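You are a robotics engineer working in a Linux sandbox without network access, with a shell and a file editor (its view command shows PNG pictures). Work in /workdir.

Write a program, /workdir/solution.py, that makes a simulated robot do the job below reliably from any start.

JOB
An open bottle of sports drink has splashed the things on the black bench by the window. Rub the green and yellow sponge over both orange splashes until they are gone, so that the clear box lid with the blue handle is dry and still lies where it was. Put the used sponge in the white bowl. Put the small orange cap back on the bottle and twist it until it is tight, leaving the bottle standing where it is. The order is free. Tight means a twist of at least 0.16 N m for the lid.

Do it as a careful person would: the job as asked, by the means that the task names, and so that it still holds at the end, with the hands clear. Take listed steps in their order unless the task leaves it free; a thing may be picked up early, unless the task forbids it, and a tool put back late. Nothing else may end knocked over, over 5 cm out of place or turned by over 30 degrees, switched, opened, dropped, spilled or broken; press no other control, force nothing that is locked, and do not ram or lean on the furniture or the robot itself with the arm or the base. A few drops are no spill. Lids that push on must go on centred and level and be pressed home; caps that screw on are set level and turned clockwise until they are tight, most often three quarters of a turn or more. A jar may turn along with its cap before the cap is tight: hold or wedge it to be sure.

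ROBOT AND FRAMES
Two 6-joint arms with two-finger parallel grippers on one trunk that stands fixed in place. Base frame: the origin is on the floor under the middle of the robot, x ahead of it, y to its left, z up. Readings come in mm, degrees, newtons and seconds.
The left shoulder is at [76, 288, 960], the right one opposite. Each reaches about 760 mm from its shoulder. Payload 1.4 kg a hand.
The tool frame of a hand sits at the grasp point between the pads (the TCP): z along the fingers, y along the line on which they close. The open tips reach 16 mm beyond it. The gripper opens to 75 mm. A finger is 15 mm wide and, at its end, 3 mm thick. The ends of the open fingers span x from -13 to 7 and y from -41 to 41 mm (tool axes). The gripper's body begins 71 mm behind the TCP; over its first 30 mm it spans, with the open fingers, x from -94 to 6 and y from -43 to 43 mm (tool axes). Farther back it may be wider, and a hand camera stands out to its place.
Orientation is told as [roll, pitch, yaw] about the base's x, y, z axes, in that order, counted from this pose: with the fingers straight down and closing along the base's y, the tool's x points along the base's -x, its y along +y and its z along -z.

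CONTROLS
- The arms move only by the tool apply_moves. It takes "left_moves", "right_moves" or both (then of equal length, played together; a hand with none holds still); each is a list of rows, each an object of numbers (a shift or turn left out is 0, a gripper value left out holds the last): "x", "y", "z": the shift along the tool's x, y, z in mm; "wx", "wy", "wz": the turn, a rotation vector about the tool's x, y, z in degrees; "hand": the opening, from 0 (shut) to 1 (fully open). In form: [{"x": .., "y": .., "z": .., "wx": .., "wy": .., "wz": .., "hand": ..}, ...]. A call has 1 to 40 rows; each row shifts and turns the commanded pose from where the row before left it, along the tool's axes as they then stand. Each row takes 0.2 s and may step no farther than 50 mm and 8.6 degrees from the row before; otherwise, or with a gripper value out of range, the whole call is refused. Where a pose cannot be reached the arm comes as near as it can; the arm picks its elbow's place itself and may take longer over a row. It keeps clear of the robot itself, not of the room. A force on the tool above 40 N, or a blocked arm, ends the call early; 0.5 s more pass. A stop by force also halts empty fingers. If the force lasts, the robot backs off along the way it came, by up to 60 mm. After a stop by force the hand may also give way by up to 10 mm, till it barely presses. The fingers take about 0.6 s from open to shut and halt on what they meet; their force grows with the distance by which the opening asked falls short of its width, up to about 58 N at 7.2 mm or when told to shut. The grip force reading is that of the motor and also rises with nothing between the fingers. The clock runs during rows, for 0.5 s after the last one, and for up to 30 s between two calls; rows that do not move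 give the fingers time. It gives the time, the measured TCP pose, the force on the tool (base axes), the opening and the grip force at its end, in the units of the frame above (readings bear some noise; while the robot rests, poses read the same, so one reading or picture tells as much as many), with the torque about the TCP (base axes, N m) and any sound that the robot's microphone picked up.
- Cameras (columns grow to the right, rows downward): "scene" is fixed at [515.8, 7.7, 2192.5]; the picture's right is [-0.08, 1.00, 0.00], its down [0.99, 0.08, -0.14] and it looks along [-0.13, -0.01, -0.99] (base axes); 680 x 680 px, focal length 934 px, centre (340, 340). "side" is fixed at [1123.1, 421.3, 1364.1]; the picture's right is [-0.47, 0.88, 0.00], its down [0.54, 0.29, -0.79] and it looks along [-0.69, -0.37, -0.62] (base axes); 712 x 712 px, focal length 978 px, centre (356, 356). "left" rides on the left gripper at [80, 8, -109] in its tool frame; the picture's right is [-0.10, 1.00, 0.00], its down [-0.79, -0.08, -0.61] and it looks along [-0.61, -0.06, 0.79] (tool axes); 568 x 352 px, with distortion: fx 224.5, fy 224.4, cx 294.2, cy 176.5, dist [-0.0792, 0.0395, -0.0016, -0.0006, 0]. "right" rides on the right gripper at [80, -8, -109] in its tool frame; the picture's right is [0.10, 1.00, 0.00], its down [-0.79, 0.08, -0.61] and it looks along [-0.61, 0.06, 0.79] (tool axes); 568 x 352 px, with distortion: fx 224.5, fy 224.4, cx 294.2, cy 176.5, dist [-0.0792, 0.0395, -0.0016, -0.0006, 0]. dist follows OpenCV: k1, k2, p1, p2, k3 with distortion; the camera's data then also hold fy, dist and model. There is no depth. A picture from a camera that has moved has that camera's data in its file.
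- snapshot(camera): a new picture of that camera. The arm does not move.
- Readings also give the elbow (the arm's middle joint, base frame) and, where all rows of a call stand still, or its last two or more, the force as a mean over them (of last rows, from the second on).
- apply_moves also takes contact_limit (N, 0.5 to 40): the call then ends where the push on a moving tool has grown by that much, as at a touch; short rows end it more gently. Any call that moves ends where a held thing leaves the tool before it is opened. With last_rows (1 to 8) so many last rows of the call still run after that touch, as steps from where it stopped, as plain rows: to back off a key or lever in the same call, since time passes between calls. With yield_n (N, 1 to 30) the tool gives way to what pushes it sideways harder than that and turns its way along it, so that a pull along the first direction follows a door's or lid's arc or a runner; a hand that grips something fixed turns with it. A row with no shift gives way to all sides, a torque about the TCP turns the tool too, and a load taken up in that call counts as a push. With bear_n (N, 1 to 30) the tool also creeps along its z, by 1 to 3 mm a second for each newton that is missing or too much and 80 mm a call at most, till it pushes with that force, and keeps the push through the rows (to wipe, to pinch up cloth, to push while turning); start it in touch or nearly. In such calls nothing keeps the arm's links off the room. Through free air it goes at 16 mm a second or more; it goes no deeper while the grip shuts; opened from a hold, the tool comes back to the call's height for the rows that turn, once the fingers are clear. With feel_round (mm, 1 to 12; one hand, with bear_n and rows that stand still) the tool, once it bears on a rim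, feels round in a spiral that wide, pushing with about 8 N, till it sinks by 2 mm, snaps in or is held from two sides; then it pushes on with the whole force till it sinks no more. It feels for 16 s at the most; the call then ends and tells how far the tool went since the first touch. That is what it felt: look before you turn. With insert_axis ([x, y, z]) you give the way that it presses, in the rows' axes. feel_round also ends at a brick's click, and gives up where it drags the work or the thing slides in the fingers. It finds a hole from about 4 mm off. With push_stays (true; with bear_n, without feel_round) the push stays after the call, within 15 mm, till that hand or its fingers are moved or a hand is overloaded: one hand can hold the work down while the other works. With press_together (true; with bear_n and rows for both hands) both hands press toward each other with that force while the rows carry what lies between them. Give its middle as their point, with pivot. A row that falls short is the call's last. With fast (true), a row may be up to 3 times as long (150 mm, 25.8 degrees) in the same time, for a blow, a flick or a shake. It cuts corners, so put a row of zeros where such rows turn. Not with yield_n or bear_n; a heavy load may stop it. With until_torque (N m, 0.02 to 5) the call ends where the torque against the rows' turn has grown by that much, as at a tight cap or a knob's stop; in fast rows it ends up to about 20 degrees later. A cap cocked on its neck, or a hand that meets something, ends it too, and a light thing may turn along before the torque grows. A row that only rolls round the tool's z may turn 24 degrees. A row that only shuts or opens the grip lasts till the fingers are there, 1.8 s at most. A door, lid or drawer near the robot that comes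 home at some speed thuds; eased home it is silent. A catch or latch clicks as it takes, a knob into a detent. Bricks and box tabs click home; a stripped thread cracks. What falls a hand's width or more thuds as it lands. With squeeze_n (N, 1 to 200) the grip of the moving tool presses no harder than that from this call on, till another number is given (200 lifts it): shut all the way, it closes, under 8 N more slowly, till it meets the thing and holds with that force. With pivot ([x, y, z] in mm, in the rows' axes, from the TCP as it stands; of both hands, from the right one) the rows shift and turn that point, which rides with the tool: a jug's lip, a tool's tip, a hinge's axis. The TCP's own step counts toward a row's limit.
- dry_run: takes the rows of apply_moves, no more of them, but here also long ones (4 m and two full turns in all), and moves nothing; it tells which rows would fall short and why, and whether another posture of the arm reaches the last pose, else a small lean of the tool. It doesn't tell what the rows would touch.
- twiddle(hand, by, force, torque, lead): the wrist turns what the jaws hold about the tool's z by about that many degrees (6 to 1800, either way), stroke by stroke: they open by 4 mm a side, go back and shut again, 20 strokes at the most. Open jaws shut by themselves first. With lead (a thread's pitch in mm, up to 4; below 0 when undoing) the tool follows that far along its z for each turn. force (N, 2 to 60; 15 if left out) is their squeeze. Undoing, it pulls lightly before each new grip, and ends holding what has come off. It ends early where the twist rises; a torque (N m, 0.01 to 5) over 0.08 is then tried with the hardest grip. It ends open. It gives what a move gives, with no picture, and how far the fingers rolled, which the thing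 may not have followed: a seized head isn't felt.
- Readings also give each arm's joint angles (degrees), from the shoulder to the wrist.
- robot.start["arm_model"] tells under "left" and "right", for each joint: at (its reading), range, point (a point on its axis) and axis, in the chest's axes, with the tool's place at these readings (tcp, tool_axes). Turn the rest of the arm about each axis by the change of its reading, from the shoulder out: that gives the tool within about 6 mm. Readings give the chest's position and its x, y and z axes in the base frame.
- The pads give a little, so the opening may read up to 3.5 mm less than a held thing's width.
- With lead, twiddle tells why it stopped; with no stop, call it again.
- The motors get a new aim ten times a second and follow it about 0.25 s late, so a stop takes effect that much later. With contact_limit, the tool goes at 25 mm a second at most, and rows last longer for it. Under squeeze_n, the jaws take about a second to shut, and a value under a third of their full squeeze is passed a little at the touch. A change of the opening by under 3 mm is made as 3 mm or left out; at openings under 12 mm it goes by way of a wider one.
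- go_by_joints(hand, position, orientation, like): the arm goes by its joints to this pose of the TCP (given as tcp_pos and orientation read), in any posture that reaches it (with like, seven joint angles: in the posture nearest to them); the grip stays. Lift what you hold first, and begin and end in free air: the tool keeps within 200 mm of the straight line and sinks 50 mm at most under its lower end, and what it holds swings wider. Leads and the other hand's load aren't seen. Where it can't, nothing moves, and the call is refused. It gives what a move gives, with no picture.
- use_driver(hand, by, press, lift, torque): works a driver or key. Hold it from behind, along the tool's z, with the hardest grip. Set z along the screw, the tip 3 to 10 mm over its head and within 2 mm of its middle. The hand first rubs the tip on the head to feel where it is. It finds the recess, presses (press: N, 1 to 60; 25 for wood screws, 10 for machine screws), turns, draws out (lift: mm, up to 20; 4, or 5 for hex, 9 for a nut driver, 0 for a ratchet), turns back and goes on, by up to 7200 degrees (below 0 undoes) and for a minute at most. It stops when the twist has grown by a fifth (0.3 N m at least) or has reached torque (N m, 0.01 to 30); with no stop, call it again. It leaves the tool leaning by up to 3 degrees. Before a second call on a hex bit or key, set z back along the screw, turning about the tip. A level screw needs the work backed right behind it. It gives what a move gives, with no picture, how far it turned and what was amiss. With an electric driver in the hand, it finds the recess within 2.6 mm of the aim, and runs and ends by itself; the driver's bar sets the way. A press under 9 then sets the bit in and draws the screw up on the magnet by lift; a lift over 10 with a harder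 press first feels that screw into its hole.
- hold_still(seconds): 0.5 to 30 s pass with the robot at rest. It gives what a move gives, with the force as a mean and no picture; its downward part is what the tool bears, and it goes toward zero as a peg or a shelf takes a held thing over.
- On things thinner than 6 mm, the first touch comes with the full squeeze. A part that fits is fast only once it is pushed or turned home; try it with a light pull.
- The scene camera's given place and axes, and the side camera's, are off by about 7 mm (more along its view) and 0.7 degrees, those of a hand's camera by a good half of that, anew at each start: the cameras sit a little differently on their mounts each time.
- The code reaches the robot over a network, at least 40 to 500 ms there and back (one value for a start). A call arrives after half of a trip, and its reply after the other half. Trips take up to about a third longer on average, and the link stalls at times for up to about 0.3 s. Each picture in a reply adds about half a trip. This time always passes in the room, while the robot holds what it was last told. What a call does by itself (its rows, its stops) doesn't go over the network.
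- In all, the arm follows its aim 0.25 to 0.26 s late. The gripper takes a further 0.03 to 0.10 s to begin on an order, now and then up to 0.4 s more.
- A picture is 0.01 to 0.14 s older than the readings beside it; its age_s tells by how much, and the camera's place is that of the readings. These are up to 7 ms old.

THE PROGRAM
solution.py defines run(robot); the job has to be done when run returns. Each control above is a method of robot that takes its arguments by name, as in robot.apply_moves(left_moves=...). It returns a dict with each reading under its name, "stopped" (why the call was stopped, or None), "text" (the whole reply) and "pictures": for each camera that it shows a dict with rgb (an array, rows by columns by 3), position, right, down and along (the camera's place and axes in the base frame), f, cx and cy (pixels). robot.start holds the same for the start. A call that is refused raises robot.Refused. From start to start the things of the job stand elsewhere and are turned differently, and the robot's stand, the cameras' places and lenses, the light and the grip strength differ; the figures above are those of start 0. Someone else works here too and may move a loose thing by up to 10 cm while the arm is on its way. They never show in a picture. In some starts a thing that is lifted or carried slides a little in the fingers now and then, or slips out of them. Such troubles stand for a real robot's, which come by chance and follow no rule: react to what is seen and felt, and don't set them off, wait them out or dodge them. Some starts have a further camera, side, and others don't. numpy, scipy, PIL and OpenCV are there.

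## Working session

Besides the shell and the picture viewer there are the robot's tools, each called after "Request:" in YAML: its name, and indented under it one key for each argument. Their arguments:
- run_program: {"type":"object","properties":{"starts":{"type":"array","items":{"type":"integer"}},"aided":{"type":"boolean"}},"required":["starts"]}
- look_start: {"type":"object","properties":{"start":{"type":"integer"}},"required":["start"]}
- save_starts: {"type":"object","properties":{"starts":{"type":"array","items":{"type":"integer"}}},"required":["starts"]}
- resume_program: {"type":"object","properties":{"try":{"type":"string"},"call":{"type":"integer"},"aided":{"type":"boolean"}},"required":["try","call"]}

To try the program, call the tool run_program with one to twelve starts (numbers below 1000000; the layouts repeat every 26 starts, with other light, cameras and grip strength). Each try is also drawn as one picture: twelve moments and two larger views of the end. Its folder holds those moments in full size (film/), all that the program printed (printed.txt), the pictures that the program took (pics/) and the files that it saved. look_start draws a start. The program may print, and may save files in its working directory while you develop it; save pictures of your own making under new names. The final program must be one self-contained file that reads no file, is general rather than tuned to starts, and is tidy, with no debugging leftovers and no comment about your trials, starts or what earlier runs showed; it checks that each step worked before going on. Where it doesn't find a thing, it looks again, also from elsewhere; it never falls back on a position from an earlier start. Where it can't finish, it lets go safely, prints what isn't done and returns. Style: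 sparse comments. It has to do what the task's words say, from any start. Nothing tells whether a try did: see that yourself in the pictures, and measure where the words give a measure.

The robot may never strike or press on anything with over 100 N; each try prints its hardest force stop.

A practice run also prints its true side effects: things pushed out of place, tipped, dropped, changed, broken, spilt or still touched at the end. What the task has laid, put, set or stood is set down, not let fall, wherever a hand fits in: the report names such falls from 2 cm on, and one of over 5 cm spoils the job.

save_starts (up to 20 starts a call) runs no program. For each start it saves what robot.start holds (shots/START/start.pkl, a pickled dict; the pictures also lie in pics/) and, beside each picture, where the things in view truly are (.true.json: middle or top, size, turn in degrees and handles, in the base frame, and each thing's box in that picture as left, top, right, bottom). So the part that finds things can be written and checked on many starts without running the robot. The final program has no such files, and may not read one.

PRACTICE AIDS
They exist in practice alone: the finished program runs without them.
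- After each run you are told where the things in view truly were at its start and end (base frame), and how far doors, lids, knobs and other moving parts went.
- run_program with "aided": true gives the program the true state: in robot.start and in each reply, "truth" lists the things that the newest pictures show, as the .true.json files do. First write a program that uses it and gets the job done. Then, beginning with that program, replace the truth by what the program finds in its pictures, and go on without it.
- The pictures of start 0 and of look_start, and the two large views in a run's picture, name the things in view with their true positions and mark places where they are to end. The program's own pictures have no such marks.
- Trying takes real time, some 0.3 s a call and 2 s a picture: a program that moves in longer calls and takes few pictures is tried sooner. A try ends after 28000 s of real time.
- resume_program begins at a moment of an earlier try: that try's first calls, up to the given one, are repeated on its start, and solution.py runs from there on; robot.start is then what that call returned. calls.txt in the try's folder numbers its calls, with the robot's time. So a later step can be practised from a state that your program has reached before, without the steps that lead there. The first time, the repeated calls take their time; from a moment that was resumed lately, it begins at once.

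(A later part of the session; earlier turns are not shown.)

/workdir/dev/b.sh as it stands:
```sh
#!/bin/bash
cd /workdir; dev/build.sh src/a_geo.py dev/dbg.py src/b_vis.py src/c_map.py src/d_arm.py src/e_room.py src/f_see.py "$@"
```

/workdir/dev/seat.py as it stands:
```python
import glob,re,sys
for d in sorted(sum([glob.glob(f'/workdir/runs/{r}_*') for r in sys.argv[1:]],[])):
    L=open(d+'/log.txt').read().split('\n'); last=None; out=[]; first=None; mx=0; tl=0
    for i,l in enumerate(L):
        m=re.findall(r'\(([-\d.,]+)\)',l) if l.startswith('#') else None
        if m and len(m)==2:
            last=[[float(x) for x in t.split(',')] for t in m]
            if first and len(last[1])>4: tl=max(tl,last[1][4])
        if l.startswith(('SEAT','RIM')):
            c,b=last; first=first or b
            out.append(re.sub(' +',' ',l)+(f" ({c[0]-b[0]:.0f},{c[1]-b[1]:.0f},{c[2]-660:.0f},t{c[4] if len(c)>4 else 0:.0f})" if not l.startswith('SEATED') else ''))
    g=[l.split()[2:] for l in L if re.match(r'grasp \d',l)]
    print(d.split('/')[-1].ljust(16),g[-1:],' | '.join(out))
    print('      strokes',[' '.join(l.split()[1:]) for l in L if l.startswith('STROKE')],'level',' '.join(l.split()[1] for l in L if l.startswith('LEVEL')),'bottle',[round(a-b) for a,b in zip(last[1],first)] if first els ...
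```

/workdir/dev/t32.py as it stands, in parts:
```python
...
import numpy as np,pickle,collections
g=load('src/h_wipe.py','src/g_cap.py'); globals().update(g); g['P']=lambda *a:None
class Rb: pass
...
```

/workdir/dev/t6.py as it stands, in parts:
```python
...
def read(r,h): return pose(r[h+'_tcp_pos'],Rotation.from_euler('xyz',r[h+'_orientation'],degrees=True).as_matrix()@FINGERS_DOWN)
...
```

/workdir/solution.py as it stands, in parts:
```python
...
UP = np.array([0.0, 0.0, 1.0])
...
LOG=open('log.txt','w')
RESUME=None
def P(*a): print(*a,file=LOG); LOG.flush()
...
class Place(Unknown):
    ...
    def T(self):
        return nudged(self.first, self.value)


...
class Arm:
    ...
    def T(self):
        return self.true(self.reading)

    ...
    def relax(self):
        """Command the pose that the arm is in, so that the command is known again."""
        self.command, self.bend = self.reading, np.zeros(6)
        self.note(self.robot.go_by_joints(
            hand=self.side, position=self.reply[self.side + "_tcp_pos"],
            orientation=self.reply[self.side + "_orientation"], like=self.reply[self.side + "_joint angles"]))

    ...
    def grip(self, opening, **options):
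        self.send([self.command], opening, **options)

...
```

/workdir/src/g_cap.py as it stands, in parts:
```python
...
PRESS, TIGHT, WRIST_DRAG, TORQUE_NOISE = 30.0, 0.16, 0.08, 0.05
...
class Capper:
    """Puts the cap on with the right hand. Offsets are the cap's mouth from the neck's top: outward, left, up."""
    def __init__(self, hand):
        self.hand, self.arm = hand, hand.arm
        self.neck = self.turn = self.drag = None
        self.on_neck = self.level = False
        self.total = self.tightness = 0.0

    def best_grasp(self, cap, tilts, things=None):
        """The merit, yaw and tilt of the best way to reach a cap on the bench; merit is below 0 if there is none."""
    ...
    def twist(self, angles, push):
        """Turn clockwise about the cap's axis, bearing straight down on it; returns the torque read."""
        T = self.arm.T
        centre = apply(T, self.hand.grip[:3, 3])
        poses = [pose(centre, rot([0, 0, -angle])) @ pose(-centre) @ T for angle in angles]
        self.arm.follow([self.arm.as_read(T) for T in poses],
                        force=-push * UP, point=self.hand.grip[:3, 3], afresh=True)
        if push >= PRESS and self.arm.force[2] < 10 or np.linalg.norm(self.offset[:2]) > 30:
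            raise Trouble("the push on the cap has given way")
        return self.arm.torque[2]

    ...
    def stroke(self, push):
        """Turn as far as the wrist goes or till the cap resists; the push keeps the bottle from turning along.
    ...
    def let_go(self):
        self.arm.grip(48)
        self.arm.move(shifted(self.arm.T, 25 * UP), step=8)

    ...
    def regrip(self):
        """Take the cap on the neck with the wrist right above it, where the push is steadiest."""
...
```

```bash
cd /workdir; sed -n '/SEATED/,$p' runs/044_start2126/log.txt | grep -v "pred\|cand" | cut -c1-230 | head -150
```

```text
SEATED [ 0.1 -0.4 -6.5]
#191 go_by_joints r 0 {'hand': 'right', 'position': [489.7, -291.5, 664.9], 'orientation': [-1.7, -14.3, 87.1], 'like': [1.4, 59.6, 0.0, 90.7, 27.0, 75.9, -85.1]} t356 [490.3 -291.3 666.4] [-1.8 -14.3 87.1] F [0.5 -0.1 0.3] M [0.0
#192  r 4  t358 [485.5 -291.4 659.9] [-1 -14.1 87] F [1.1 -0.5 25.5] M [0.3 0.38 -0.05] op 30.8 36.0  (489,-287,653,153,0) (490,-287,547,-14,0) 
#193  r 2  t360 [485.6 -291.9 659] [-0.9 -14.1 87] F [-0.3 0 28.4] M [0.29 0.21 -0.04] op 30.8 35.8  (490,-287,653,153,0) (490,-287,546,-14,0) 
#194  r 2  t361 [485.5 -292.3 658.5] [-0.9 -14.1 86.9] F [-1.8 0.5 28.6] M [0.21 0.04 -0.05] op 30.8 35.4  (490,-287,653,153,0) (490,-287,546,-14,0) 
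#195  r 2  t362 [485 -292.9 659.1] [-1.2 -14.3 79.3] F [0.6 0.1 27.3] M [0.14 0.1 0.07] op 30.8 34.8  (490,-287,653,145,0) (490,-287,546,-14,0) 
#196  r 2  t363 [484.2 -292.6 659.6] [-1.2 -14.5 71.6] F [1.8 -0.7 28.1] M [0.15 0.09 0.11] op 30.8 35.2  (490,-287,653,138,0) (490,-287,546,-14,0) 
#197  r 2  t365 [483.4 -292.3 659.5] [-1.3 -14.8 64.2] F [2 -1 25.9] M [0.25 0.19 0.07] op 30.6 35.7  (490,-287,653,130,0) (490,-287,546,-14,0) 
#198  r 2  t366 [482.1 -291.1 659.4] [-1.4 -15.3 56.4] F [-0.6 0 27.4] M [0.23 0.19 0.11] op 30.8 35.7  (490,-287,653,123,0) (490,-287,546,-14,0) 
#199  r 2  t367 [481.6 -290.6 659.4] [-1.3 -15.6 48.7] F [2 -0.4 27.2] M [0.2 0.13 0.09] op 30.6 35.6  (490,-287,653,115,0) (490,-287,546,-14,0) 
#200  r 2  t368 [480.7 -290.7 659.4] [-1 -15.9 40.8] F [-1.2 -0.1 27.5] M [0.2 0 0.09] op 30.6 35.4  (490,-287,652,108,0) (490,-287,546,-14,0) 
#201  r 2  t370 [480.3 -290.5 659.5] [-0.8 -16.4 33.1] F [1.2 -0.1 26.7] M [0.08 0.08 0.1] op 30.6 35.7  (490,-287,652,100,0) (490,-287,546,-14,0) 
#202  r 2  t371 [479.9 -289.2 659.4] [-0.5 -16.8 25.6] F [2.5 -0.8 26.2] M [0.03 0.03 0.06] op 30.8 36.0  (490,-288,652,93,0) (490,-287,546,-14,0) 
#203  r 2  t372 [478.9 -287.5 659.5] [-0.4 -17 18.1] F [1.3 -0.5 25.2] M [0.09 -0.03 0.13] op 30.6 35.5  (490,-287,652,86,0) (490,-287,546,-14,0) 
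#204  r 2  t374 [478.2 -286.4 659.2] [-0.1 -17.5 10.5] F [0 -0.9 26.8] M [-0.04 -0.03 0.12] op 30.8 35.3  (490,-288,652,78,0) (490,-287,546,-14,0) 
#205  r 2  t375 [477.8 -285.1 659] [0 -17.9 2.9] F [1.7 -0.5 27.2] M [-0.04 0.07 0.11] op 30.8 35.7  (490,-288,652,71,0) (490,-287,546,-14,0) 
#206  r 2  t376 [477.6 -284.7 657.9] [0.1 -17.9 -4.6] F [1.5 0.2 27.5] M [-0.05 -0.07 0.08] op 30.8 35.3  (490,-288,652,63,0) (490,-287,546,-14,0) 
#207  r 2  t377 [478.2 -283.8 658] [0.4 -17.8 -12.3] F [-0.7 -0.4 28.7] M [-0.05 -0.15 0.06] op 30.8 35.8  (490,-288,652,56,0) (490,-287,546,-14,0) 
#208  r 2  t379 [475.8 -282.6 654.5] [0.3 -17.1 -19.7] F [-2.1 0.3 28.8] M [-0.14 -0.29 0.1] op 30.6 36.0  (490,-288,652,49,0) (490,-287,546,-14,0) 
#209  r 2  t380 [477.1 -281.4 654.2] [0.3 -17 -27.3] F [-1.6 0.3 30.6] M [-0.06 -0.28 0.06] op 30.6 35.6  (490,-287,652,41,0) (490,-287,547,-14,0) 
#210  r 2  t381 [477.6 -280.9 653.8] [0.3 -16.6 -34.6] F [-1.8 -0.9 31.2] M [-0.06 -0.28 0.09] op 30.6 35.1  (490,-287,652,33,0) (490,-287,547,-14,0) 
#211  r 2  t382 [478.5 -281.2 653.9] [0.4 -16.4 -42.1] F [-0.3 -0.4 30.9] M [-0.15 -0.24 0.09] op 30.8 35.4  (490,-287,652,26,0) (490,-287,546,-14,0) 
#212  r 2  t384 [479 -281.1 653.6] [0.2 -16.3 -49.5] F [-2 0.4 31.4] M [-0.14 -0.24 0.09] op 30.8 35.2  (490,-288,651,19,0) (490,-287,546,-14,0) 
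#213  r 2  t385 [480.1 -281.4 653.6] [0.2 -16.1 -57.2] F [1 0.1 30.6] M [-0.21 -0.11 0.1] op 30.8 35.5  (490,-287,651,11,0) (490,-287,546,-14,0) 
#214  r 2  t386 [481 -281.3 653.4] [0.2 -16 -64.8] F [-0.2 -0.2 30.2] M [-0.17 -0.07 0.07] op 30.8 35.4  (490,-288,651,3,0) (490,-287,546,-14,0) 
#215  r 2  t388 [482 -280.9 653.2] [0.2 -15.8 -72.4] F [0 -0.2 30.7] M [-0.14 0.02 0.08] op 30.6 35.4  (490,-288,651,-4,0) (490,-287,546,-14,0) 
#216  r 2  t389 [482.5 -280.7 652.9] [0 -15.6 -79.9] F [-1 0.9 32.1] M [-0.27 0.06 0.09] op 30.6 35.5  (490,-288,651,-11,0) (490,-287,546,-14,0) 
TORQUES -0.04 0.04 [0.07, 0.11, 0.07, 0.11, 0.09, 0.09, 0.1, 0.06, 0.13, 0.12, 0.11, 0.08, 0.06, 0.1, 0.06, 0.09, 0.09, 0.09, 0.1, 0.07, 0.08, 0.09]
#217  r 2  t390 [489 -279.6 660.9] [1.1 -15.9 -80.1] F [0.2 0.4 16.3] M [-0.13 0.05 0.01] op 30.6 35.4  (490,-287,651,-11,0) (490,-287,546,-14,0) 
#218  r 2  t392 [489.8 -279.4 662.8] [1.3 -16 -80.1] F [3.1 0.3 7.1] M [-0.06 0.1 0.03] op 30.6 35.3  (490,-287,651,-11,0) (490,-287,546,-14,0) 
#219  r 2  t393 [489.9 -279.8 663.5] [1.2 -15.9 -80.1] F [-2.4 -0.2 3.9] M [-0.01 0.04 0.03] op 30.6 35.0  (490,-287,651,-11,0) (490,-287,546,-14,0) 
#220  r 2  t394 [490.4 -280 664.3] [1.3 -16 -80.2] F [-0.4 0.7 -0.3] M [-0.01 0.02 0] op 30.6 35.6  (490,-287,651,-11,0) (490,-287,546,-14,0) 
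#221  r 1  t395 [490.3 -279.7 664.2] [1.3 -16 -80.1] F [0.3 0.4 0.3] M [-0.01 0.03 0.01] op 47.6 0.1  (490,-287,651,-11,0) (490,-287,546,-14,0) 
#222  r 7  t398 [489.2 -280.1 686.8] [0.8 -15.9 -80] F [4.3 0.9 -2.6] M [-0.02 -0.02 0.01] op 47.6 0.2  (490,-287,651,-11,0) (490,-287,546,-14,0) 
STROKE 167 0.0
#223  r 30  t405 [488.6 -290.6 691.2] [-2.6 -16.4 87.6] F [-7 0.3 2.8] M [0.01 -0.05 -0.05] op 47.6 0.2  (490,-287,651,-11,0) (490,-287,546,-14,0) 
#224  r 5  t406 [490.1 -290.9 683.8] [-2.8 -16.3 87.6] F [-3.5 -0.1 2] M [0.02 0.05 -0.02] op 47.6 0.0  (490,-287,651,-11,0) (490,-287,546,-14,0) 
#225 snap right
recentre 0.85 [ 0.8 -0.1] 0.63
LEVEL 0.96
#226  r 7  t409 [490.4 -290.9 665.4] [-2.8 -16.3 87.6] F [-3.5 0.6 2.7] M [0 0.05 0] op 47.6 0.0  (490,-287,651,-11,0) (490,-287,546,-14,0) 
#227 snap right
recentre 0.81 [ 0.1 -0.3] 0.54
LEVEL 0.85
#228  r 1 {'squeeze_n': 40.0} t411 [491.7 -291.1 665.4] [-2.8 -16.3 87.6] F [-5.8 1.3 2.9] M [0 -0.01 -0.05] op 30.4 38.9  (491,-287,651,-11,0) (491,-287,547,-14,0) 
#229  r 4  t413 [486.6 -291.5 659.5] [-1.9 -16 87.4] F [-1.3 -0.3 26.7] M [0.17 -0.15 -0.05] op 30.4 39.1  (491,-287,651,-11,0) (491,-287,547,-14,0) 
#230  r 2  t414 [486.2 -290.6 659.1] [-1.9 -16 87.4] F [0 0.4 29.3] M [0.24 -0.06 0.02] op 30.4 39.5  (491,-287,651,-11,0) (490,-287,546,-14,0) 
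#231  r 2  t416 [486 -290 658.7] [-1.8 -16 87.5] F [-1.2 -0.1 27.8] M [0.18 -0.02 0.04] op 30.4 39.4  (491,-287,651,-11,0) (490,-287,546,-14,0) 
#232  r 2  t417 [485.1 -290.5 659.1] [-2.2 -16.2 79.8] F [-0.9 -0.1 28.1] M [0.18 0.21 0.1] op 30.4 39.4  (490,-287,651,-19,0) (490,-287,546,-14,0) 
#233  r 2  t418 [483.9 -290 659.3] [-2.5 -16.7 72] F [-0.6 -0.3 26.8] M [0.15 0.23 0.05] op 30.4 39.2  (490,-287,651,-27,0) (490,-287,546,-14,0) 
#234  r 2  t420 [483.7 -288.7 659.3] [-2.8 -17 64.4] F [2.9 -0.6 26.1] M [0.17 0.22 0.09] op 30.4 38.7  (490,-287,651,-35,0) (490,-287,546,-14,0) 
#235  r 2  t421 [482.5 -288.2 659.5] [-3.1 -17.4 56.6] F [3.4 -1.8 25.3] M [0.21 0.32 0.11] op 30.4 39.3  (490,-287,651,-43,0) (490,-287,546,-14,0) 
#236  r 2  t422 [481.6 -287.5 659.2] [-3.1 -17.7 48.8] F [2.3 -0.2 25] M [0.26 0.25 0.09] op 30.4 39.1  (490,-287,651,-51,0) (490,-287,546,-14,0) 
#237  r 2  t423 [480.4 -286.9 659.3] [-3.1 -18.3 41] F [-0.4 -1.7 25.5] M [0.28 0.21 0.12] op 30.4 39.5  (490,-287,651,-60,0) (490,-287,546,-14,0) 
#238  r 2  t425 [480.1 -286.7 659.2] [-2.9 -18.8 33.2] F [3.8 -0.1 24.1] M [0.21 0.14 0.08] op 30.4 38.7  (490,-287,650,-67,0) (490,-287,546,-14,0) 
#239  r 2  t426 [480 -285.9 659] [-2.8 -19.4 25.5] F [2.8 -0.5 25.4] M [0.12 0.16 0.11] op 30.4 39.5  (490,-287,650,-75,0) (490,-287,546,-14,0) 
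#240  r 2  t427 [479.9 -286 658.9] [-2.6 -19.9 17.5] F [3.2 0.9 25.7] M [0.14 0.04 0.02] op 30.4 39.0  (490,-287,650,-83,0) (490,-287,546,-14,0) 
#241  r 2  t428 [479.1 -284.7 658.4] [-2.2 -20.2 9.7] F [3 -0.1 27.1] M [-0.01 0.09 0.15] op 30.4 38.9  (490,-288,650,-91,0) (490,-287,546,-14,0) 
#242  r 2  t430 [476.6 -284.1 654.5] [-2 -19.7 2.6] F [-1.1 -0.1 29.5] M [-0.01 -0.22 0.19] op 30.4 39.4  (490,-288,650,-98,0) (490,-287,546,-14,0) 
#243  r 2  t431 [477.1 -283.7 654.1] [-1.9 -19.6 -3.9] F [-2.3 -0.8 30.9] M [0.1 -0.28 0.22] op 30.4 39.1  (491,-287,650,-104,0) (491,-287,546,-15,0) 
TORQUES 0.03 0.09 [0.1, 0.05, 0.09, 0.11, 0.09, 0.12, 0.08, 0.11, 0.02, 0.15, 0.19, 0.22]
#244  r 2  t432 [485.7 -285.1 662] [-1.8 -21.1 -4.1] F [-0.2 0.6 18.2] M [0.02 0.01 -0.03] op 30.4 38.9  (491,-287,650,-104,0) (490,-287,546,-15,0) 
#245  r 2  t434 [486.9 -284.5 664.3] [-1.9 -21.4 -4.1] F [-0.9 0.1 8.1] M [0.03 -0.11 0] op 30.4 39.1  (491,-287,650,-104,0) (490,-287,547,-15,0) 
#246  r 2  t435 [487.7 -283.6 665.1] [-1.9 -21.5 -4] F [3.3 -1.1 1.6] M [0.14 0.08 0.05] op 30.4 39.3  (491,-287,650,-105,0) (490,-287,547,-15,0) 
#247  r 2  t436 [488.2 -283.7 666.1] [-1.7 -21.6 -4.1] F [1.8 -1 0.6] M [0.07 0.03 -0.01] op 30.4 38.7  (491,-287,650,-105,0) (490,-287,547,-15,0) 
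#248  r 1  t437 [488.1 -283.4 666] [-1.7 -21.6 -4.1] F [0.4 0.3 -0.6] M [0.03 0.03 0] op 48.2 0.0  (490,-287,650,-105,0) (490,-287,546,-15,0) 
#249  r 7  t440 [486.4 -283.8 690] [-1.9 -21.5 -4.1] F [1 -1 -0.3] M [0.03 -0.03 0.02] op 48.2 0.0  (490,-287,650,-105,0) (490,-287,546,-15,0) 
STROKE 258 0.0
#250  r 30  t447 [490.3 -290.7 692.1] [-2.6 -16.3 87.7] F [2.4 0.8 -0.9] M [0.01 0.08 -0.07] op 48.2 0.0  (490,-287,650,-105,0) (490,-287,546,-15,0) 
#251  r 5  t448 [494.2 -291 686.5] [-3.5 -16.4 87.9] F [-0.3 -0.5 2.2] M [-0.01 0.06 -0.02] op 48.2 0.1  (490,-287,650,-105,0) (490,-287,546,-15,0) 
#252 snap right
recentre 0.96 [0.1 0.6] 0.64
LEVEL 1.0
#253  r 7  t451 [492.2 -290.1 667.3] [-3.3 -16.2 87.7] F [0.8 0.1 -0.6] M [0.02 0.06 0.07] op 48.2 0.1  (490,-287,650,-105,0) (490,-287,546,-15,0) 
#254 snap right
recentre 0.94 [-0.2  1.6] 0.54
LEVEL 0.94
#255  r 5  t454 [489 -289.6 665.2] [-2.4 -16.3 87.4] F [-5.7 -0.5 3.6] M [-0.05 -0.07 -0.02] op 48.2 0.1  (490,-287,650,-105,0) (490,-287,546,-15,0) 
#256  r 1 {'squeeze_n': 40.0} t455 [490.3 -288.3 665.1] [-2.5 -16.4 87.6] F [-5.9 -1.5 3.4] M [-0.01 -0.01 0] op 30.4 39.6  (490,-287,650,-105,0) (490,-287,547,-15,0) 
#257  r 4  t457 [485.3 -289.7 659.1] [-1.9 -16 87.3] F [3 -0.9 25.3] M [0.25 0.38 0.02] op 30.4 39.5  (490,-287,650,-105,0) (490,-287,547,-15,0) 
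#258  r 2  t458 [484.8 -289.4 658.5] [-2 -16 87.3] F [0.9 -0.1 28.9] M [0.15 0.41 0] op 30.4 39.8  (490,-287,650,-105,0) (490,-287,546,-15,0) 
#259  r 2  t460 [484.9 -289.2 658.4] [-2 -16 87.2] F [3.1 -1.1 28.5] M [0.27 0.41 -0.01] op 30.4 39.5  (490,-287,650,-105,0) (490,-287,546,-15,0) 
#260  r 2  t461 [483.6 -290.6 658.9] [-2.4 -15.9 80] F [3 -0.6 26.6] M [0.29 0.41 0.17] op 30.4 39.5  (489,-289,650,-111,0) (489,-289,546,-19,0) 
#261  r 2  t462 [481.1 -292.2 659.1] [-2.8 -16.1 72.7] F [0.1 -0.3 28.1] M [0.26 0.34 0.27] op 30.6 39.5  (487,-290,650,-119,0) (488,-290,547,-25,0) 
#262  r 2  t463 [479.2 -292.5 659] [-3 -16 65.8] F [2.1 -1.1 28] M [0.35 0.25 0.22] op 30.6 40.0  (486,-292,650,-125,0) (486,-292,546,-32,0) 
TORQUES -0.0 0.09 [0.17, 0.27, 0.22]
#263  r 2  t465 [483.2 -293.4 662.6] [-3.7 -16.4 65.8] F [0.3 -0.1 17.4] M [0.17 0.32 -0.02] op 30.6 39.3  (486,-292,650,-125,0) (486,-292,546,-32,0) 
#264  r 2  t466 [484 -293.5 664.2] [-3.8 -16.6 65.8] F [-1.1 0.5 8.6] M [0.1 0.13 -0.03] op 30.6 39.4  (486,-292,650,-125,0) (486,-292,547,-32,0) 
#265  r 2  t467 [485 -293.4 665.4] [-4 -16.7 65.8] F [4.5 -0.5 1.5] M [-0.01 0.26 0.07] op 30.6 39.5  (486,-292,650,-125,0) (486,-292,547,-32,0) 
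#266  r 2  t468 [485.1 -293.8 665.8] [-4 -16.7 65.8] F [0.1 0.5 -0.2] M [0.02 0.07 0] op 30.6 39.4  (486,-292,650,-125,0) (486,-292,547,-32,0) 
#267  r 1  t470 [485.1 -293.7 665.8] [-4 -16.7 65.8] F [1.2 -0.1 -1] M [0.02 0.02 -0.02] op 47.6 0.0  (486,-292,650,-125,0) (486,-292,546,-32,0) 
#268  r 7  t472 [482.8 -293.4 689.5] [-3.6 -16.5 65.7] F [1.3 0.8 -2.4] M [-0.01 -0.02 0.01] op 47.6 0.1  (486,-292,650,-125,0) (486,-292,546,-32,0) 
STROKE 279 0.16
#269  r 30  t479 [488.4 -289.8 692.1] [-2.6 -16.4 87.5] F [-1.5 0.4 -0.2] M [0.05 -0.03 -0.06] op 47.6 0.1  (486,-292,650,-125,0) (486,-292,546,-32,0) 
#270  r 5  t481 [488.7 -289.6 684.8] [-2.8 -16.4 87.6] F [-3.6 0.9 3] M [0 0.06 -0.02] op 47.6 0.0  (486,-292,650,-125,0) (486,-292,546,-32,0) 
#271 snap right
recentre 0.98 [-4.1 -6. ] 0.65
LEVEL 1.0
#272  r 7  t484 [489.5 -295.1 667.8] [-3.4 -16.1 87.7] F [0 1 2.9] M [0.05 0.03 -0.04] op 47.6 0.1  (486,-292,650,-125,0) (486,-292,546,-32,0) 
#273 snap right
recentre 0.92 [ 0.2 -1.1] 0.56
LEVEL 0.94
#274  r 5  t486 [486.7 -296.1 666.7] [-2.8 -16.3 87.4] F [-0.9 -0.6 2.3] M [-0.01 -0.01 -0.03] op 47.6 0.0  (486,-292,650,-125,0) (486,-292,546,-32,0) 
#275  r 2  t487 [485.2 -296.6 665.4] [-2.5 -16.3 87.8] F [-3.3 0.6 2.5] M [-0.04 -0.01 -0.05] op 47.6 0.1  (486,-292,650,-125,0) (486,-292,546,-32,0) 
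#276  r 1 {'squeeze_n': 40.0} t489 [486.6 -296.9 665.1] [-2.7 -16.3 87.9] F [-3.3 0.8 1.6] M [-0.04 -0.07 -0.04] op 30.4 39.7  (486,-292,650,-125,0) (486,-292,547,-32,0) 
#277  r 4  t491 [481.5 -296.3 659.1] [-2 -16 87.8] F [3.5 -0.3 25.6] M [0.21 0.16 -0.02] op 30.4 39.4  (486,-292,650,-125,0) (486,-292,546,-32,0) 
#278  r 2  t492 [480.4 -296.7 657.9] [-2 -16 87.8] F [0.8 0.4 28.5] M [0.12 0.27 -0.04] op 30.4 39.6  (486,-292,650,-125,0) (486,-292,546,-32,0) 
#279  r 2  t493 [480.1 -297.1 657.4] [-1.9 -16 87.7] F [1.1 -0.1 28.5] M [0.2 0.24 0.01] op 30.4 39.0  (486,-292,650,-125,0) (486,-292,546,-32,0) 
#280  r 2  t494 [479.3 -298.7 659] [-2.5 -16 81] F [2.5 -0.2 28] M [0.21 0.27 0.22] op 30.4 39.7  (485,-294,650,-132,0) (485,-294,546,-38,0) 
#281  r 2  t496 [477.1 -300.4 659.2] [-2.8 -16.1 73.7] F [0.6 0.5 28.4] M [0.3 0.27 0.22] op 30.4 39.8  (484,-295,650,-139,0) (484,-296,547,-44,0) 
#282  r 2  t497 [475.3 -299.8 659.3] [-3.2 -16.3 67] F [4.7 -1 26.4] M [0.32 0.39 0.3] op 30.4 40.3  (482,-298,650,-146,0) (483,-298,546,-51,0) 
TORQUES -0.02 0.09 [0.22, 0.22, 0.3]
#283  r 2  t498 [479.1 -299.6 662.8] [-3.8 -16.8 67] F [3.6 -0.1 15.9] M [0.13 0.37 0.03] op 30.4 39.2  (482,-298,650,-146,0) (482,-298,547,-51,0) 
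#284  r 2  t500 [480 -300.6 664.2] [-4 -17 67] F [0.4 0 8.4] M [0.08 0.18 0.04] op 30.4 40.5  (482,-298,650,-146,0) (482,-298,547,-51,0) 
#285  r 2  t501 [480.7 -300.7 665.3] [-4.2 -17 67] F [0.6 -0.4 3] M [0.06 0.16 0.03] op 30.4 39.8  (482,-298,650,-146,0) (482,-298,547,-51,0) 
#286  r 2  t502 [480.8 -300.9 665.9] [-4.2 -17.1 66.9] F [2.9 -0.5 0.7] M [-0.04 0.11 0.02] op 30.4 40.1  (482,-298,650,-146,0) (482,-298,547,-51,0) 
#287  r 1  t503 [480.4 -300.8 665.6] [-4.1 -17 66.9] F [2.2 0 -0.8] M [0.01 0.05 0.02] op 48.4 0.0  (483,-298,650,-146,0) (483,-298,546,-51,0) 
#288  r 7  t506 [477.2 -301.2 689.3] [-3.7 -16.9 66.8] F [2 -0.1 -3.2] M [-0.05 -0.06 -0.01] op 48.4 0.0  (483,-298,650,-146,0) (483,-298,546,-51,0) 
STROKE 300 0.17
#289  r 30  t512 [484.2 -297.3 692.9] [-2.5 -16.5 87.3] F [-4.8 0.3 1.9] M [0.03 0 -0.01] op 48.4 0.0  (483,-298,650,-146,0) (483,-298,546,-51,0) 
#290  r 5  t514 [486.3 -297.2 686.2] [-3 -16.4 87.8] F [-2.1 0.1 1.8] M [0.08 0.07 -0.01] op 48.4 0.1  (483,-298,650,-146,0) (483,-298,546,-51,0) 
#291 snap right
recentre 1.0 [-3.2 -4.9] 0.65
LEVEL 1.0
#292  r 7  t517 [483.4 -302.6 667.7] [-2.8 -16.2 87.5] F [-3.2 1.6 2.4] M [0 0.01 -0.02] op 48.4 0.0  (483,-298,650,-146,0) (483,-298,546,-51,0) 
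#293 snap right
recentre 0.94 [-0.2 -0.9] 0.54
LEVEL 0.98
#294  r 5  t520 [482.2 -303.4 666.2] [-2.6 -16.2 87.4] F [-2.4 0.6 2.1] M [-0.03 -0.01 -0.03] op 48.4 0.0  (483,-298,650,-146,0) (483,-298,546,-51,0) 
#295  r 2  t521 [484.1 -302.4 666.4] [-3 -16.2 87.8] F [-1.4 -0.6 2.3] M [0.03 0.02 -0.04] op 48.4 0.1  (483,-298,650,-146,0) (483,-298,546,-51,0) 
#296  r 2  t522 [481.8 -303.2 665.5] [-2.4 -16.1 87.2] F [-0.6 0.9 0.9] M [0.04 0.03 0.02] op 48.4 0.1  (483,-298,650,-146,0) (483,-298,546,-51,0) 
#297  r 1 {'squeeze_n': 40.0} t524 [483 -302.9 665.6] [-2.6 -16.2 87.5] F [4.6 -1.5 1.3] M [0.07 0.14 0.04] op 30.4 39.8  (482,-298,650,-146,0) (482,-298,547,-51,0) 
#298  r 4  t526 [477 -303.3 659.7] [-2 -15.9 87.2] F [0.8 -1 24.6] M [0.2 0.37 0.02] op 30.4 39.3  (482,-298,650,-146,1) (482,-298,547,-51,0) 
#299  r 2  t527 [477.1 -302.9 658.8] [-2.5 -16 87.3] F [3.9 -0.6 27.4] M [0.2 0.41 -0.01] op 30.4 39.8  (482,-298,650,-146,0) (482,-298,547,-51,0) 
#300  r 2  t528 [477.2 -303.2 658.7] [-2.7 -16 87.3] F [4.2 0 28.4] M [0.2 0.43 -0.05] op 30.4 39.1  (482,-298,650,-146,0) (482,-298,546,-51,0) 
#301  r 2  t529 [475.1 -304.8 659] [-3.4 -16.1 80.9] F [3.1 -1.1 27.1] M [0.28 0.3 0.26] op 30.4 39.5  (481,-299,650,-152,0) (482,-299,546,-57,0) 
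#302  r 2  t531 [472.2 -305.9 659.5] [-4 -16.2 74.3] F [3.1 0.1 26.6] M [0.32 0.35 0.18] op 30.4 39.6  (480,-301,650,-158,1) (480,-301,547,-63,0) 
#303  r 2  t532 [469.5 -306.2 659.5] [-4.5 -16.2 67.3] F [3.2 -1.2 26.5] M [0.35 0.38 0.21] op 30.4 40.2  (478,-303,650,-166,1) (479,-304,547,-70,0) 
TORQUES -0.03 0.09 [0.26, 0.18, 0.21]
#304  r 2  t533 [473.5 -306.4 662.7] [-5.2 -16.6 67.6] F [1.5 -0.4 15.4] M [0.2 0.26 0.05] op 30.4 39.5  (478,-303,650,-166,1) (478,-304,547,-71,1) 
#305  r 2  t534 [474.5 -307 664.6] [-5.7 -16.8 67.7] F [1 0.8 7.8] M [0.06 0.22 -0.02] op 30.4 39.7  (477,-303,650,-166,1) (478,-304,547,-71,1) 
#306  r 2  t536 [474.9 -307.9 665.5] [-5.8 -16.9 67.6] F [0.5 0.5 2.5] M [0.03 0.07 -0.03] op 30.4 39.7  (477,-303,650,-166,1) (478,-304,547,-71,1) 
#307  r 2  t537 [474.9 -307.4 666] [-6 -16.9 67.7] F [-0.9 0.2 0.6] M [0 -0.01 -0.01] op 30.4 39.4  (477,-303,650,-166,1) (478,-304,547,-71,1) 
#308  r 1  t538 [473 -308.1 665.1] [-5.9 -16.9 67.6] F [2.7 -0.7 -1.2] M [0 0 -0.03] op 48.4 0.0  (479,-304,650,-166,0) (479,-304,546,-71,0) 
#309  r 7  t540 [469.1 -307.8 689.6] [-5.5 -16.8 67.5] F [3.3 1.2 -3.2] M [-0.04 -0.04 -0.02] op 48.4 0.1  (479,-304,650,-166,0) (479,-304,546,-71,0) 
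STROKE 321 0.15
#310 snap right
recentre 0.98 [-2.8 -5.2] 0.67
LEVEL 0.98
#311  r 6  t543 [465.4 -308.5 775] [-5.1 -16.7 67.4] F [-3.7 1.1 -1.5] M [-0.02 -0.04 -0.05] op 48.4 0.0  (479,-304,650,-166,0) (479,-304,546,-71,0) 
```

```bash
cd /workdir; ls runs/044_start2126 runs/044_start2126/film; cat runs/044_start2126/printed.txt; tail -5 runs/044_start2126/calls.txt | cut -c1-200; python dev/seat.py 044 041 | cut -c1-250
```

```text
runs/044_start2126:
calls.txt
film
film.png
log.txt
pics
printed.txt
rec.pkl
solution.py

runs/044_start2126/film:
00_0s.png
01_26s.png
02_53s.png
03_72s.png
04_111s.png
05_140s.png
06_200s.png
07_235s.png
08_325s.png
09_405s.png
10_533s.png
11_548s.png
The lid is dry.
The sponge is in the bowl.
The cap is on, turned by 321 degrees and twisted with 0.17 N m.
309 540.4 s apply_moves
310 540.8 s snapshot
311 543.0 s apply_moves
312 547.2 s apply_moves
313 547.6 s snapshot
041_start3120    [['-20', '20']] SEAT 0 [ 3.1 -0.4 -0.4] (3,0,-1,t0) | SEAT 1 [-3.6 -1.1 -6. ] (0,0,-7,t0)
      strokes ['160 0.0', '257 0.0', '271 0.25'] level  bottle [-4, 0, 0, -2, 0] maxtilt 2.0 []
041_start3152    [['50', '20']] SEAT 0 [ 3.4 -0.2 0.7] (4,1,0,t1) | SEAT 1 [-6.8 0.4 -5.6] (-3,0,-7,t2)
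      strokes ['161 0.0', '269 0.0', '281 0.3'] level  bottle [-2, 0, 0, -5, 0] maxtilt 2.0 []
041_start3179    [['-40', '15']] SEAT 0 [ 3.6 -0.5 -1.7] (5,0,-1,t0) | SEAT 1 [-1.7 0.4 -5.9] (0,1,-7,t1)
      strokes ['164 0.0', '266 0.0', '278 0.23'] level  bottle [-1, -2, 0, -4, 0] maxtilt 1.0 []
041_start3208    [['40', '20']] SEAT 0 [ 3.6 -0.4 -1.5] (4,0,-1,t1) | SEAT 1 [-5.1 -1.2 -5.5] (0,-1,-7,t0)
      strokes ['160 0.0', '263 0.0', '276 0.24'] level  bottle [-5, 0, 0, -3, 0] maxtilt 2.0 []
041_start3235    [['0', '15']] SEAT 0 [ 3.3 -1.5 -0.4] (4,-3,0,t3) | SEAT 1 [-1. 0.6 -5.6] (-1,2,-7,t1)
      strokes ['166 0.0', '260 0.0', '272 0.25'] level  bottle [-1, -4, 0, -5, 0] maxtilt 1.0 []
041_start3265    [['0', '15']] SEAT 0 [ 2.7 0.1 -0.6] (3,1,0,t1) | SEAT 1 [-4.5 0.8 -6.4] (0,0,-7,t0)
      strokes ['164 0.0', '260 0.0', '272 0.29'] level  bottle [-4, 0, 0, -7, 0] maxtilt 1.0 []
041_start3292    [['0', '15']] SEAT 0 [ 4.7 0.6 -0.9] (5,-1,-1,t0) | SEAT 1 [-3.4 0.6 -6.1] (0,0,-7,t0)
      strokes ['167 0.0', '257 0.0', '270 0.24'] level  bottle [-5, 0, 0, -5, 0] maxtilt 2.0 []
041_start3323    [['-10', '15']] SEAT 0 [1.4 1. 0.6] (1,2,0,t1) | SEAT 1 [-4.8 0.9 -6. ] (-1,0,-7,t1)
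      strokes ['160 0.0', '265 0.0', '277 0.25'] level  bottle [-4, 1, 0, -7, 0] maxtilt 2.0 []
041_start3351    [['30', '20']] SEAT 0 [ 2.3 0.7 -0.8] (2,0,-1,t0) | SEAT 1 [-4.8 -0.2 -5.7] (0,0,-7,t1)
      strokes ['166 0.0', '268 0.0', '281 0.22'] level  bottle [-4, 0, 0, -6, 0] maxtilt 1.0 []
041_start3378    [['-20', '15']] SEAT 0 [ 1. 0.4 -5.8] (2,0,-7,t1)
      strokes ['165 0.0', '269 0.0', '281 0.25'] level  bottle [-2, -1, -1, -8, -1] maxtilt 1.0 []
044_start1329    [['10', '35']] RIM [ 6.8 -0.7 0.4] (7,-1,-1,t0) | SEAT 0 [-7.8 0.3 -6.2] (0,-1,-7,t1) | SEATED [-0.1 -0.3 -6.5]
      strokes ['167 0.0', '263 0.0', '321 0.0'] level 1.0 0.96 1.0 0.96 1.0 bottle [-20, -13, 0, 303, 0] maxtilt 1.0 ["TROUBLE Trouble('the sponge is not where it was')", "TROUBLE Trouble('the sponge is not to be seen')", "TROUBLE Trouble('the sponge
044_start2126    [['30', '15']] RIM [ 4.3 0.8 -2.6] (4,1,-1,t1) | SEAT 0 [-3.8 -1.6 -6.5] (0,0,-7,t0) | SEATED [ 0.1 -0.4 -6.5]
      strokes ['167 0.0', '258 0.0', '279 0.16', '300 0.17', '321 0.15'] level 0.96 0.85 1.0 0.94 1.0 0.94 1.0 0.98 0.98 bottle [-14, -16, 0, -59, 0] maxtilt 1.0 []
044_start2141    [['-30', '0']] RIM [ 4.4 -0. -4.3] (4,-1,0,t0) | SEAT 0 [-4.6 1.4 -6. ] (-2,0,-7,t1) | SEATED [-0.5 -0. -6.5]
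      strokes ['166 0.0', '255 0.0', '273 0.25'] level 0.96 0.81 1.0 0.94 1.0 bottle [-4, -1, -1, -4, 0] maxtilt 1.0 []
044_start2163    [['60', '20']] RIM [ 4.9 -0.8 -0.4] (5,1,-1,t0) | SEAT 0 [-3.1 -1.3 -5.9] (1,1,-7,t0) | SEATED [-0.2 -0.2 -6.5]
      strokes ['160 0.0', '265 0.0', '278 0.28'] level 0.98 0.81 1.0 0.92 0.98 bottle [-6, -1, 0, -9, 0] maxtilt 1.0 []
044_start306     [['40', '15']] RIM [ 4.8 0.6 -1.6] (5,-1,-1,t1) | SEAT 0 [-4.9 -0.3 -6.3] (0,0,-7,t0) | SEATED [-0.3 -0.5 -6.5]
      strokes ['165 0.0', '263 0.0', '283 0.24'] level 1.0 0.94 1.0 1.0 1.0 bottle [-8, -2, 0, -13, 0] maxtilt 1.0 []
044_start3152    [['50', '20']] RIM [ 8.7 -0.2 1.1] (9,3,-1,t0) | SEAT 0 [-4. -1. -5.2] (-1,0,-7,t1) | SEATED [-0.2 -0. -6.5]
      strokes ['165 0.0', '260 0.0', '273 0.21'] level 1.0 0.81 1.0 1.0 1.0 bottle [-3, 1, 0, -4, 0] maxtilt 1.0 []
044_start3378    [['-20', '15']] RIM [5.9 0.2 0.3] (6,0,-1,t1) | SEAT 0 [-3.6 0.6 -5.8] (1,-1,-7,t0) | SEATED [-0. -0. -6.5]
      strokes ['166 0.0', '263 0.0', '275 0.31'] level 0.98 0.94 1.0 1.0 1.0 bottle [-7, -1, 0, -11, 0] maxtilt 2.0 []
044_start686305  [['50', '15']] RIM [ 6.6 0.2 -2.2] (7,0,0,t2) | SEAT 0 [-4. 0.3 -6.1] (-1,1,-7,t1) | SEATED [-0.1 0. -6.5]
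      strokes ['166 0.0', '255 0.0', '268 0.23'] level 1.0 0.92 1.0 0.9 1.0 bottle [-4, -2, 0, -6, 0] maxtilt 1.0 ["TROUBLE Trouble('the cap has turned in the fingers')"]
044_start686331  [['-30', '0']] RIM [ 5.4 1. -5. ] (6,-1,-1,t1) | SEAT 0 [-2.6 0.6 -6.6] (0,0,-7,t0) | SEATED [-0.4 -0.1 -6.5]
      strokes ['167 0.0', '256 0.0', '275 0.24'] level 0.92 0.81 1.0 0.92 1.0 bottle [-5, -1, 0, -4, 0] maxtilt 2.0 []
044_start686357  [['-30', '0']] RIM [ 5.5 -0.5 -3.6] (6,-2,0,t1) | SEAT 0 [-3.8 1.5 -6.7] (0,0,-7,t0) | SEATED [-0.6 0. -6.5]
      strokes ['167 0.0', '263 0.0', '276 0.22'] level 0.96 0.79 1.0 0.92 1.0 bottle [-4, -1, 0, -3, 0] maxtilt 1.0 []
```

```bash
cd /workdir; cp -r src old/src_v4; python - <<'E'
s=open('src/g_cap.py').read()
s=s.replace("force=-push * UP, point=self.hand.grip[:3, 3], afresh=True)","force=push * (self.slant * self.neck[:3, 0] - UP), point=self.hand.grip[:3, 3], afresh=True)")
s=s.replace("self.total = self.tightness = 0.0\n\n    def best","self.total = self.tightness = self.slant = 0.0\n\n    def best")
open('src/g_cap.py','w').write(s)
E
cat > dev/e19.py <<'E'
def screw(self):
    self.arm.relax()
    if self.arm.T[2, 2] > -np.cos(np.radians(28)):
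        self.let_go(); self.regrip()
    for _ in range(2):
        self.stroke(PRESS); P('STROKE', round(self.total), 0); self.regrip()
    for slant in (0.07, 0.12, 0.035, 0.07, 0.12, 0.16, 0.0):
        self.slant = slant; push = 33
        self.twist([0] * 4, push)
        idle = np.mean([self.twist([0] * 2, push) for _ in range(2)])
        felt = [self.twist([4, 8], push) for _ in range(3)]
        P('TORQUES', round(idle, 2), slant, np.round(felt, 2).tolist())
        for share in (0.5, 0.25, 0.1, 0): self.twist([0] * 2, share * push)
        self.let_go(); P('STROKE', 300, 0)
        self.regrip()
    self.let_go()
Capper.screw = screw
E
dev/b.sh src/h_wipe.py src/g_cap.py src/i_run.py dev/e19.py; sed -i "s/^RESUME=None/RESUME=('044_start2126',256)/" solution.py; grep -n "^RESUME" solution.py; cat dev/build.sh
```

```text
1592 solution.py
127:RESUME=('044_start2126',256)
#!/bin/bash
cd /workdir; cat "$@" > solution.py; python -m py_compile solution.py && wc -l solution.py
```

Request:
resume_program:
  try: "044_start2126"
  call: 256
  aided: true

```text
start 2126: the program ran to its end; ended at 736 s after 152 calls; force stops 0; side effects: none; picture: runs/045_start2126/film.png
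truly, at the start (base frame, mm): sponge middle [488.0, 95.0, 456.0]; plastic bowl middle [519.0, -69.0, 463.0], turned -177.0 degrees; orange sports drink bottle middle [493.0, -288.0, 546.0], turned -12.0 degrees; bench box right latch middle [346.0, 650.0, 559.0], turned to 148.0 degrees (shut 0.0, open 150.0); storage box middle [520.0, 650.0, 520.0], turned -180.0 degrees
truly, at the end (base frame, mm): sponge middle [519.0, -69.0, 463.0]; plastic bowl middle [519.0, -69.0, 463.0], turned -177.0 degrees; orange sports drink bottle middle [494.0, -310.0, 546.0], turned -137.0 degrees; lid middle [494.0, -310.0, 650.0], turned 121.0 degrees; bench box right latch middle [346.0, 650.0, 559.0], turned to 148.0 degrees (shut 0.0, open 150.0); bench box carry handle middle [533.0, 330.0, 458.0], turned to -0.0 degrees (shut 0.0, open 92.0); box lid middle [520.0, 330.0, 447.0], turned 90.0 degrees
truly, parts that move: bench box right latch turns from 0 (shut) to 150 (open) degrees: 148 at the start, 148 to 148 on the way, 148 at the end; bench box carry handle turns from 0 (shut) to 92 (open) degrees: -0 at the start, -0 to -0 on the way, -0 at the end; bench box left latch turns from 0 (shut) to 150 (open) degrees: 148 at the start, 148 to 148 on the way, 148 at the end
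The lid is dry.
The sponge is in the bowl.
The cap is on, turned by 258 degrees and twisted with 0.00 N m.
```

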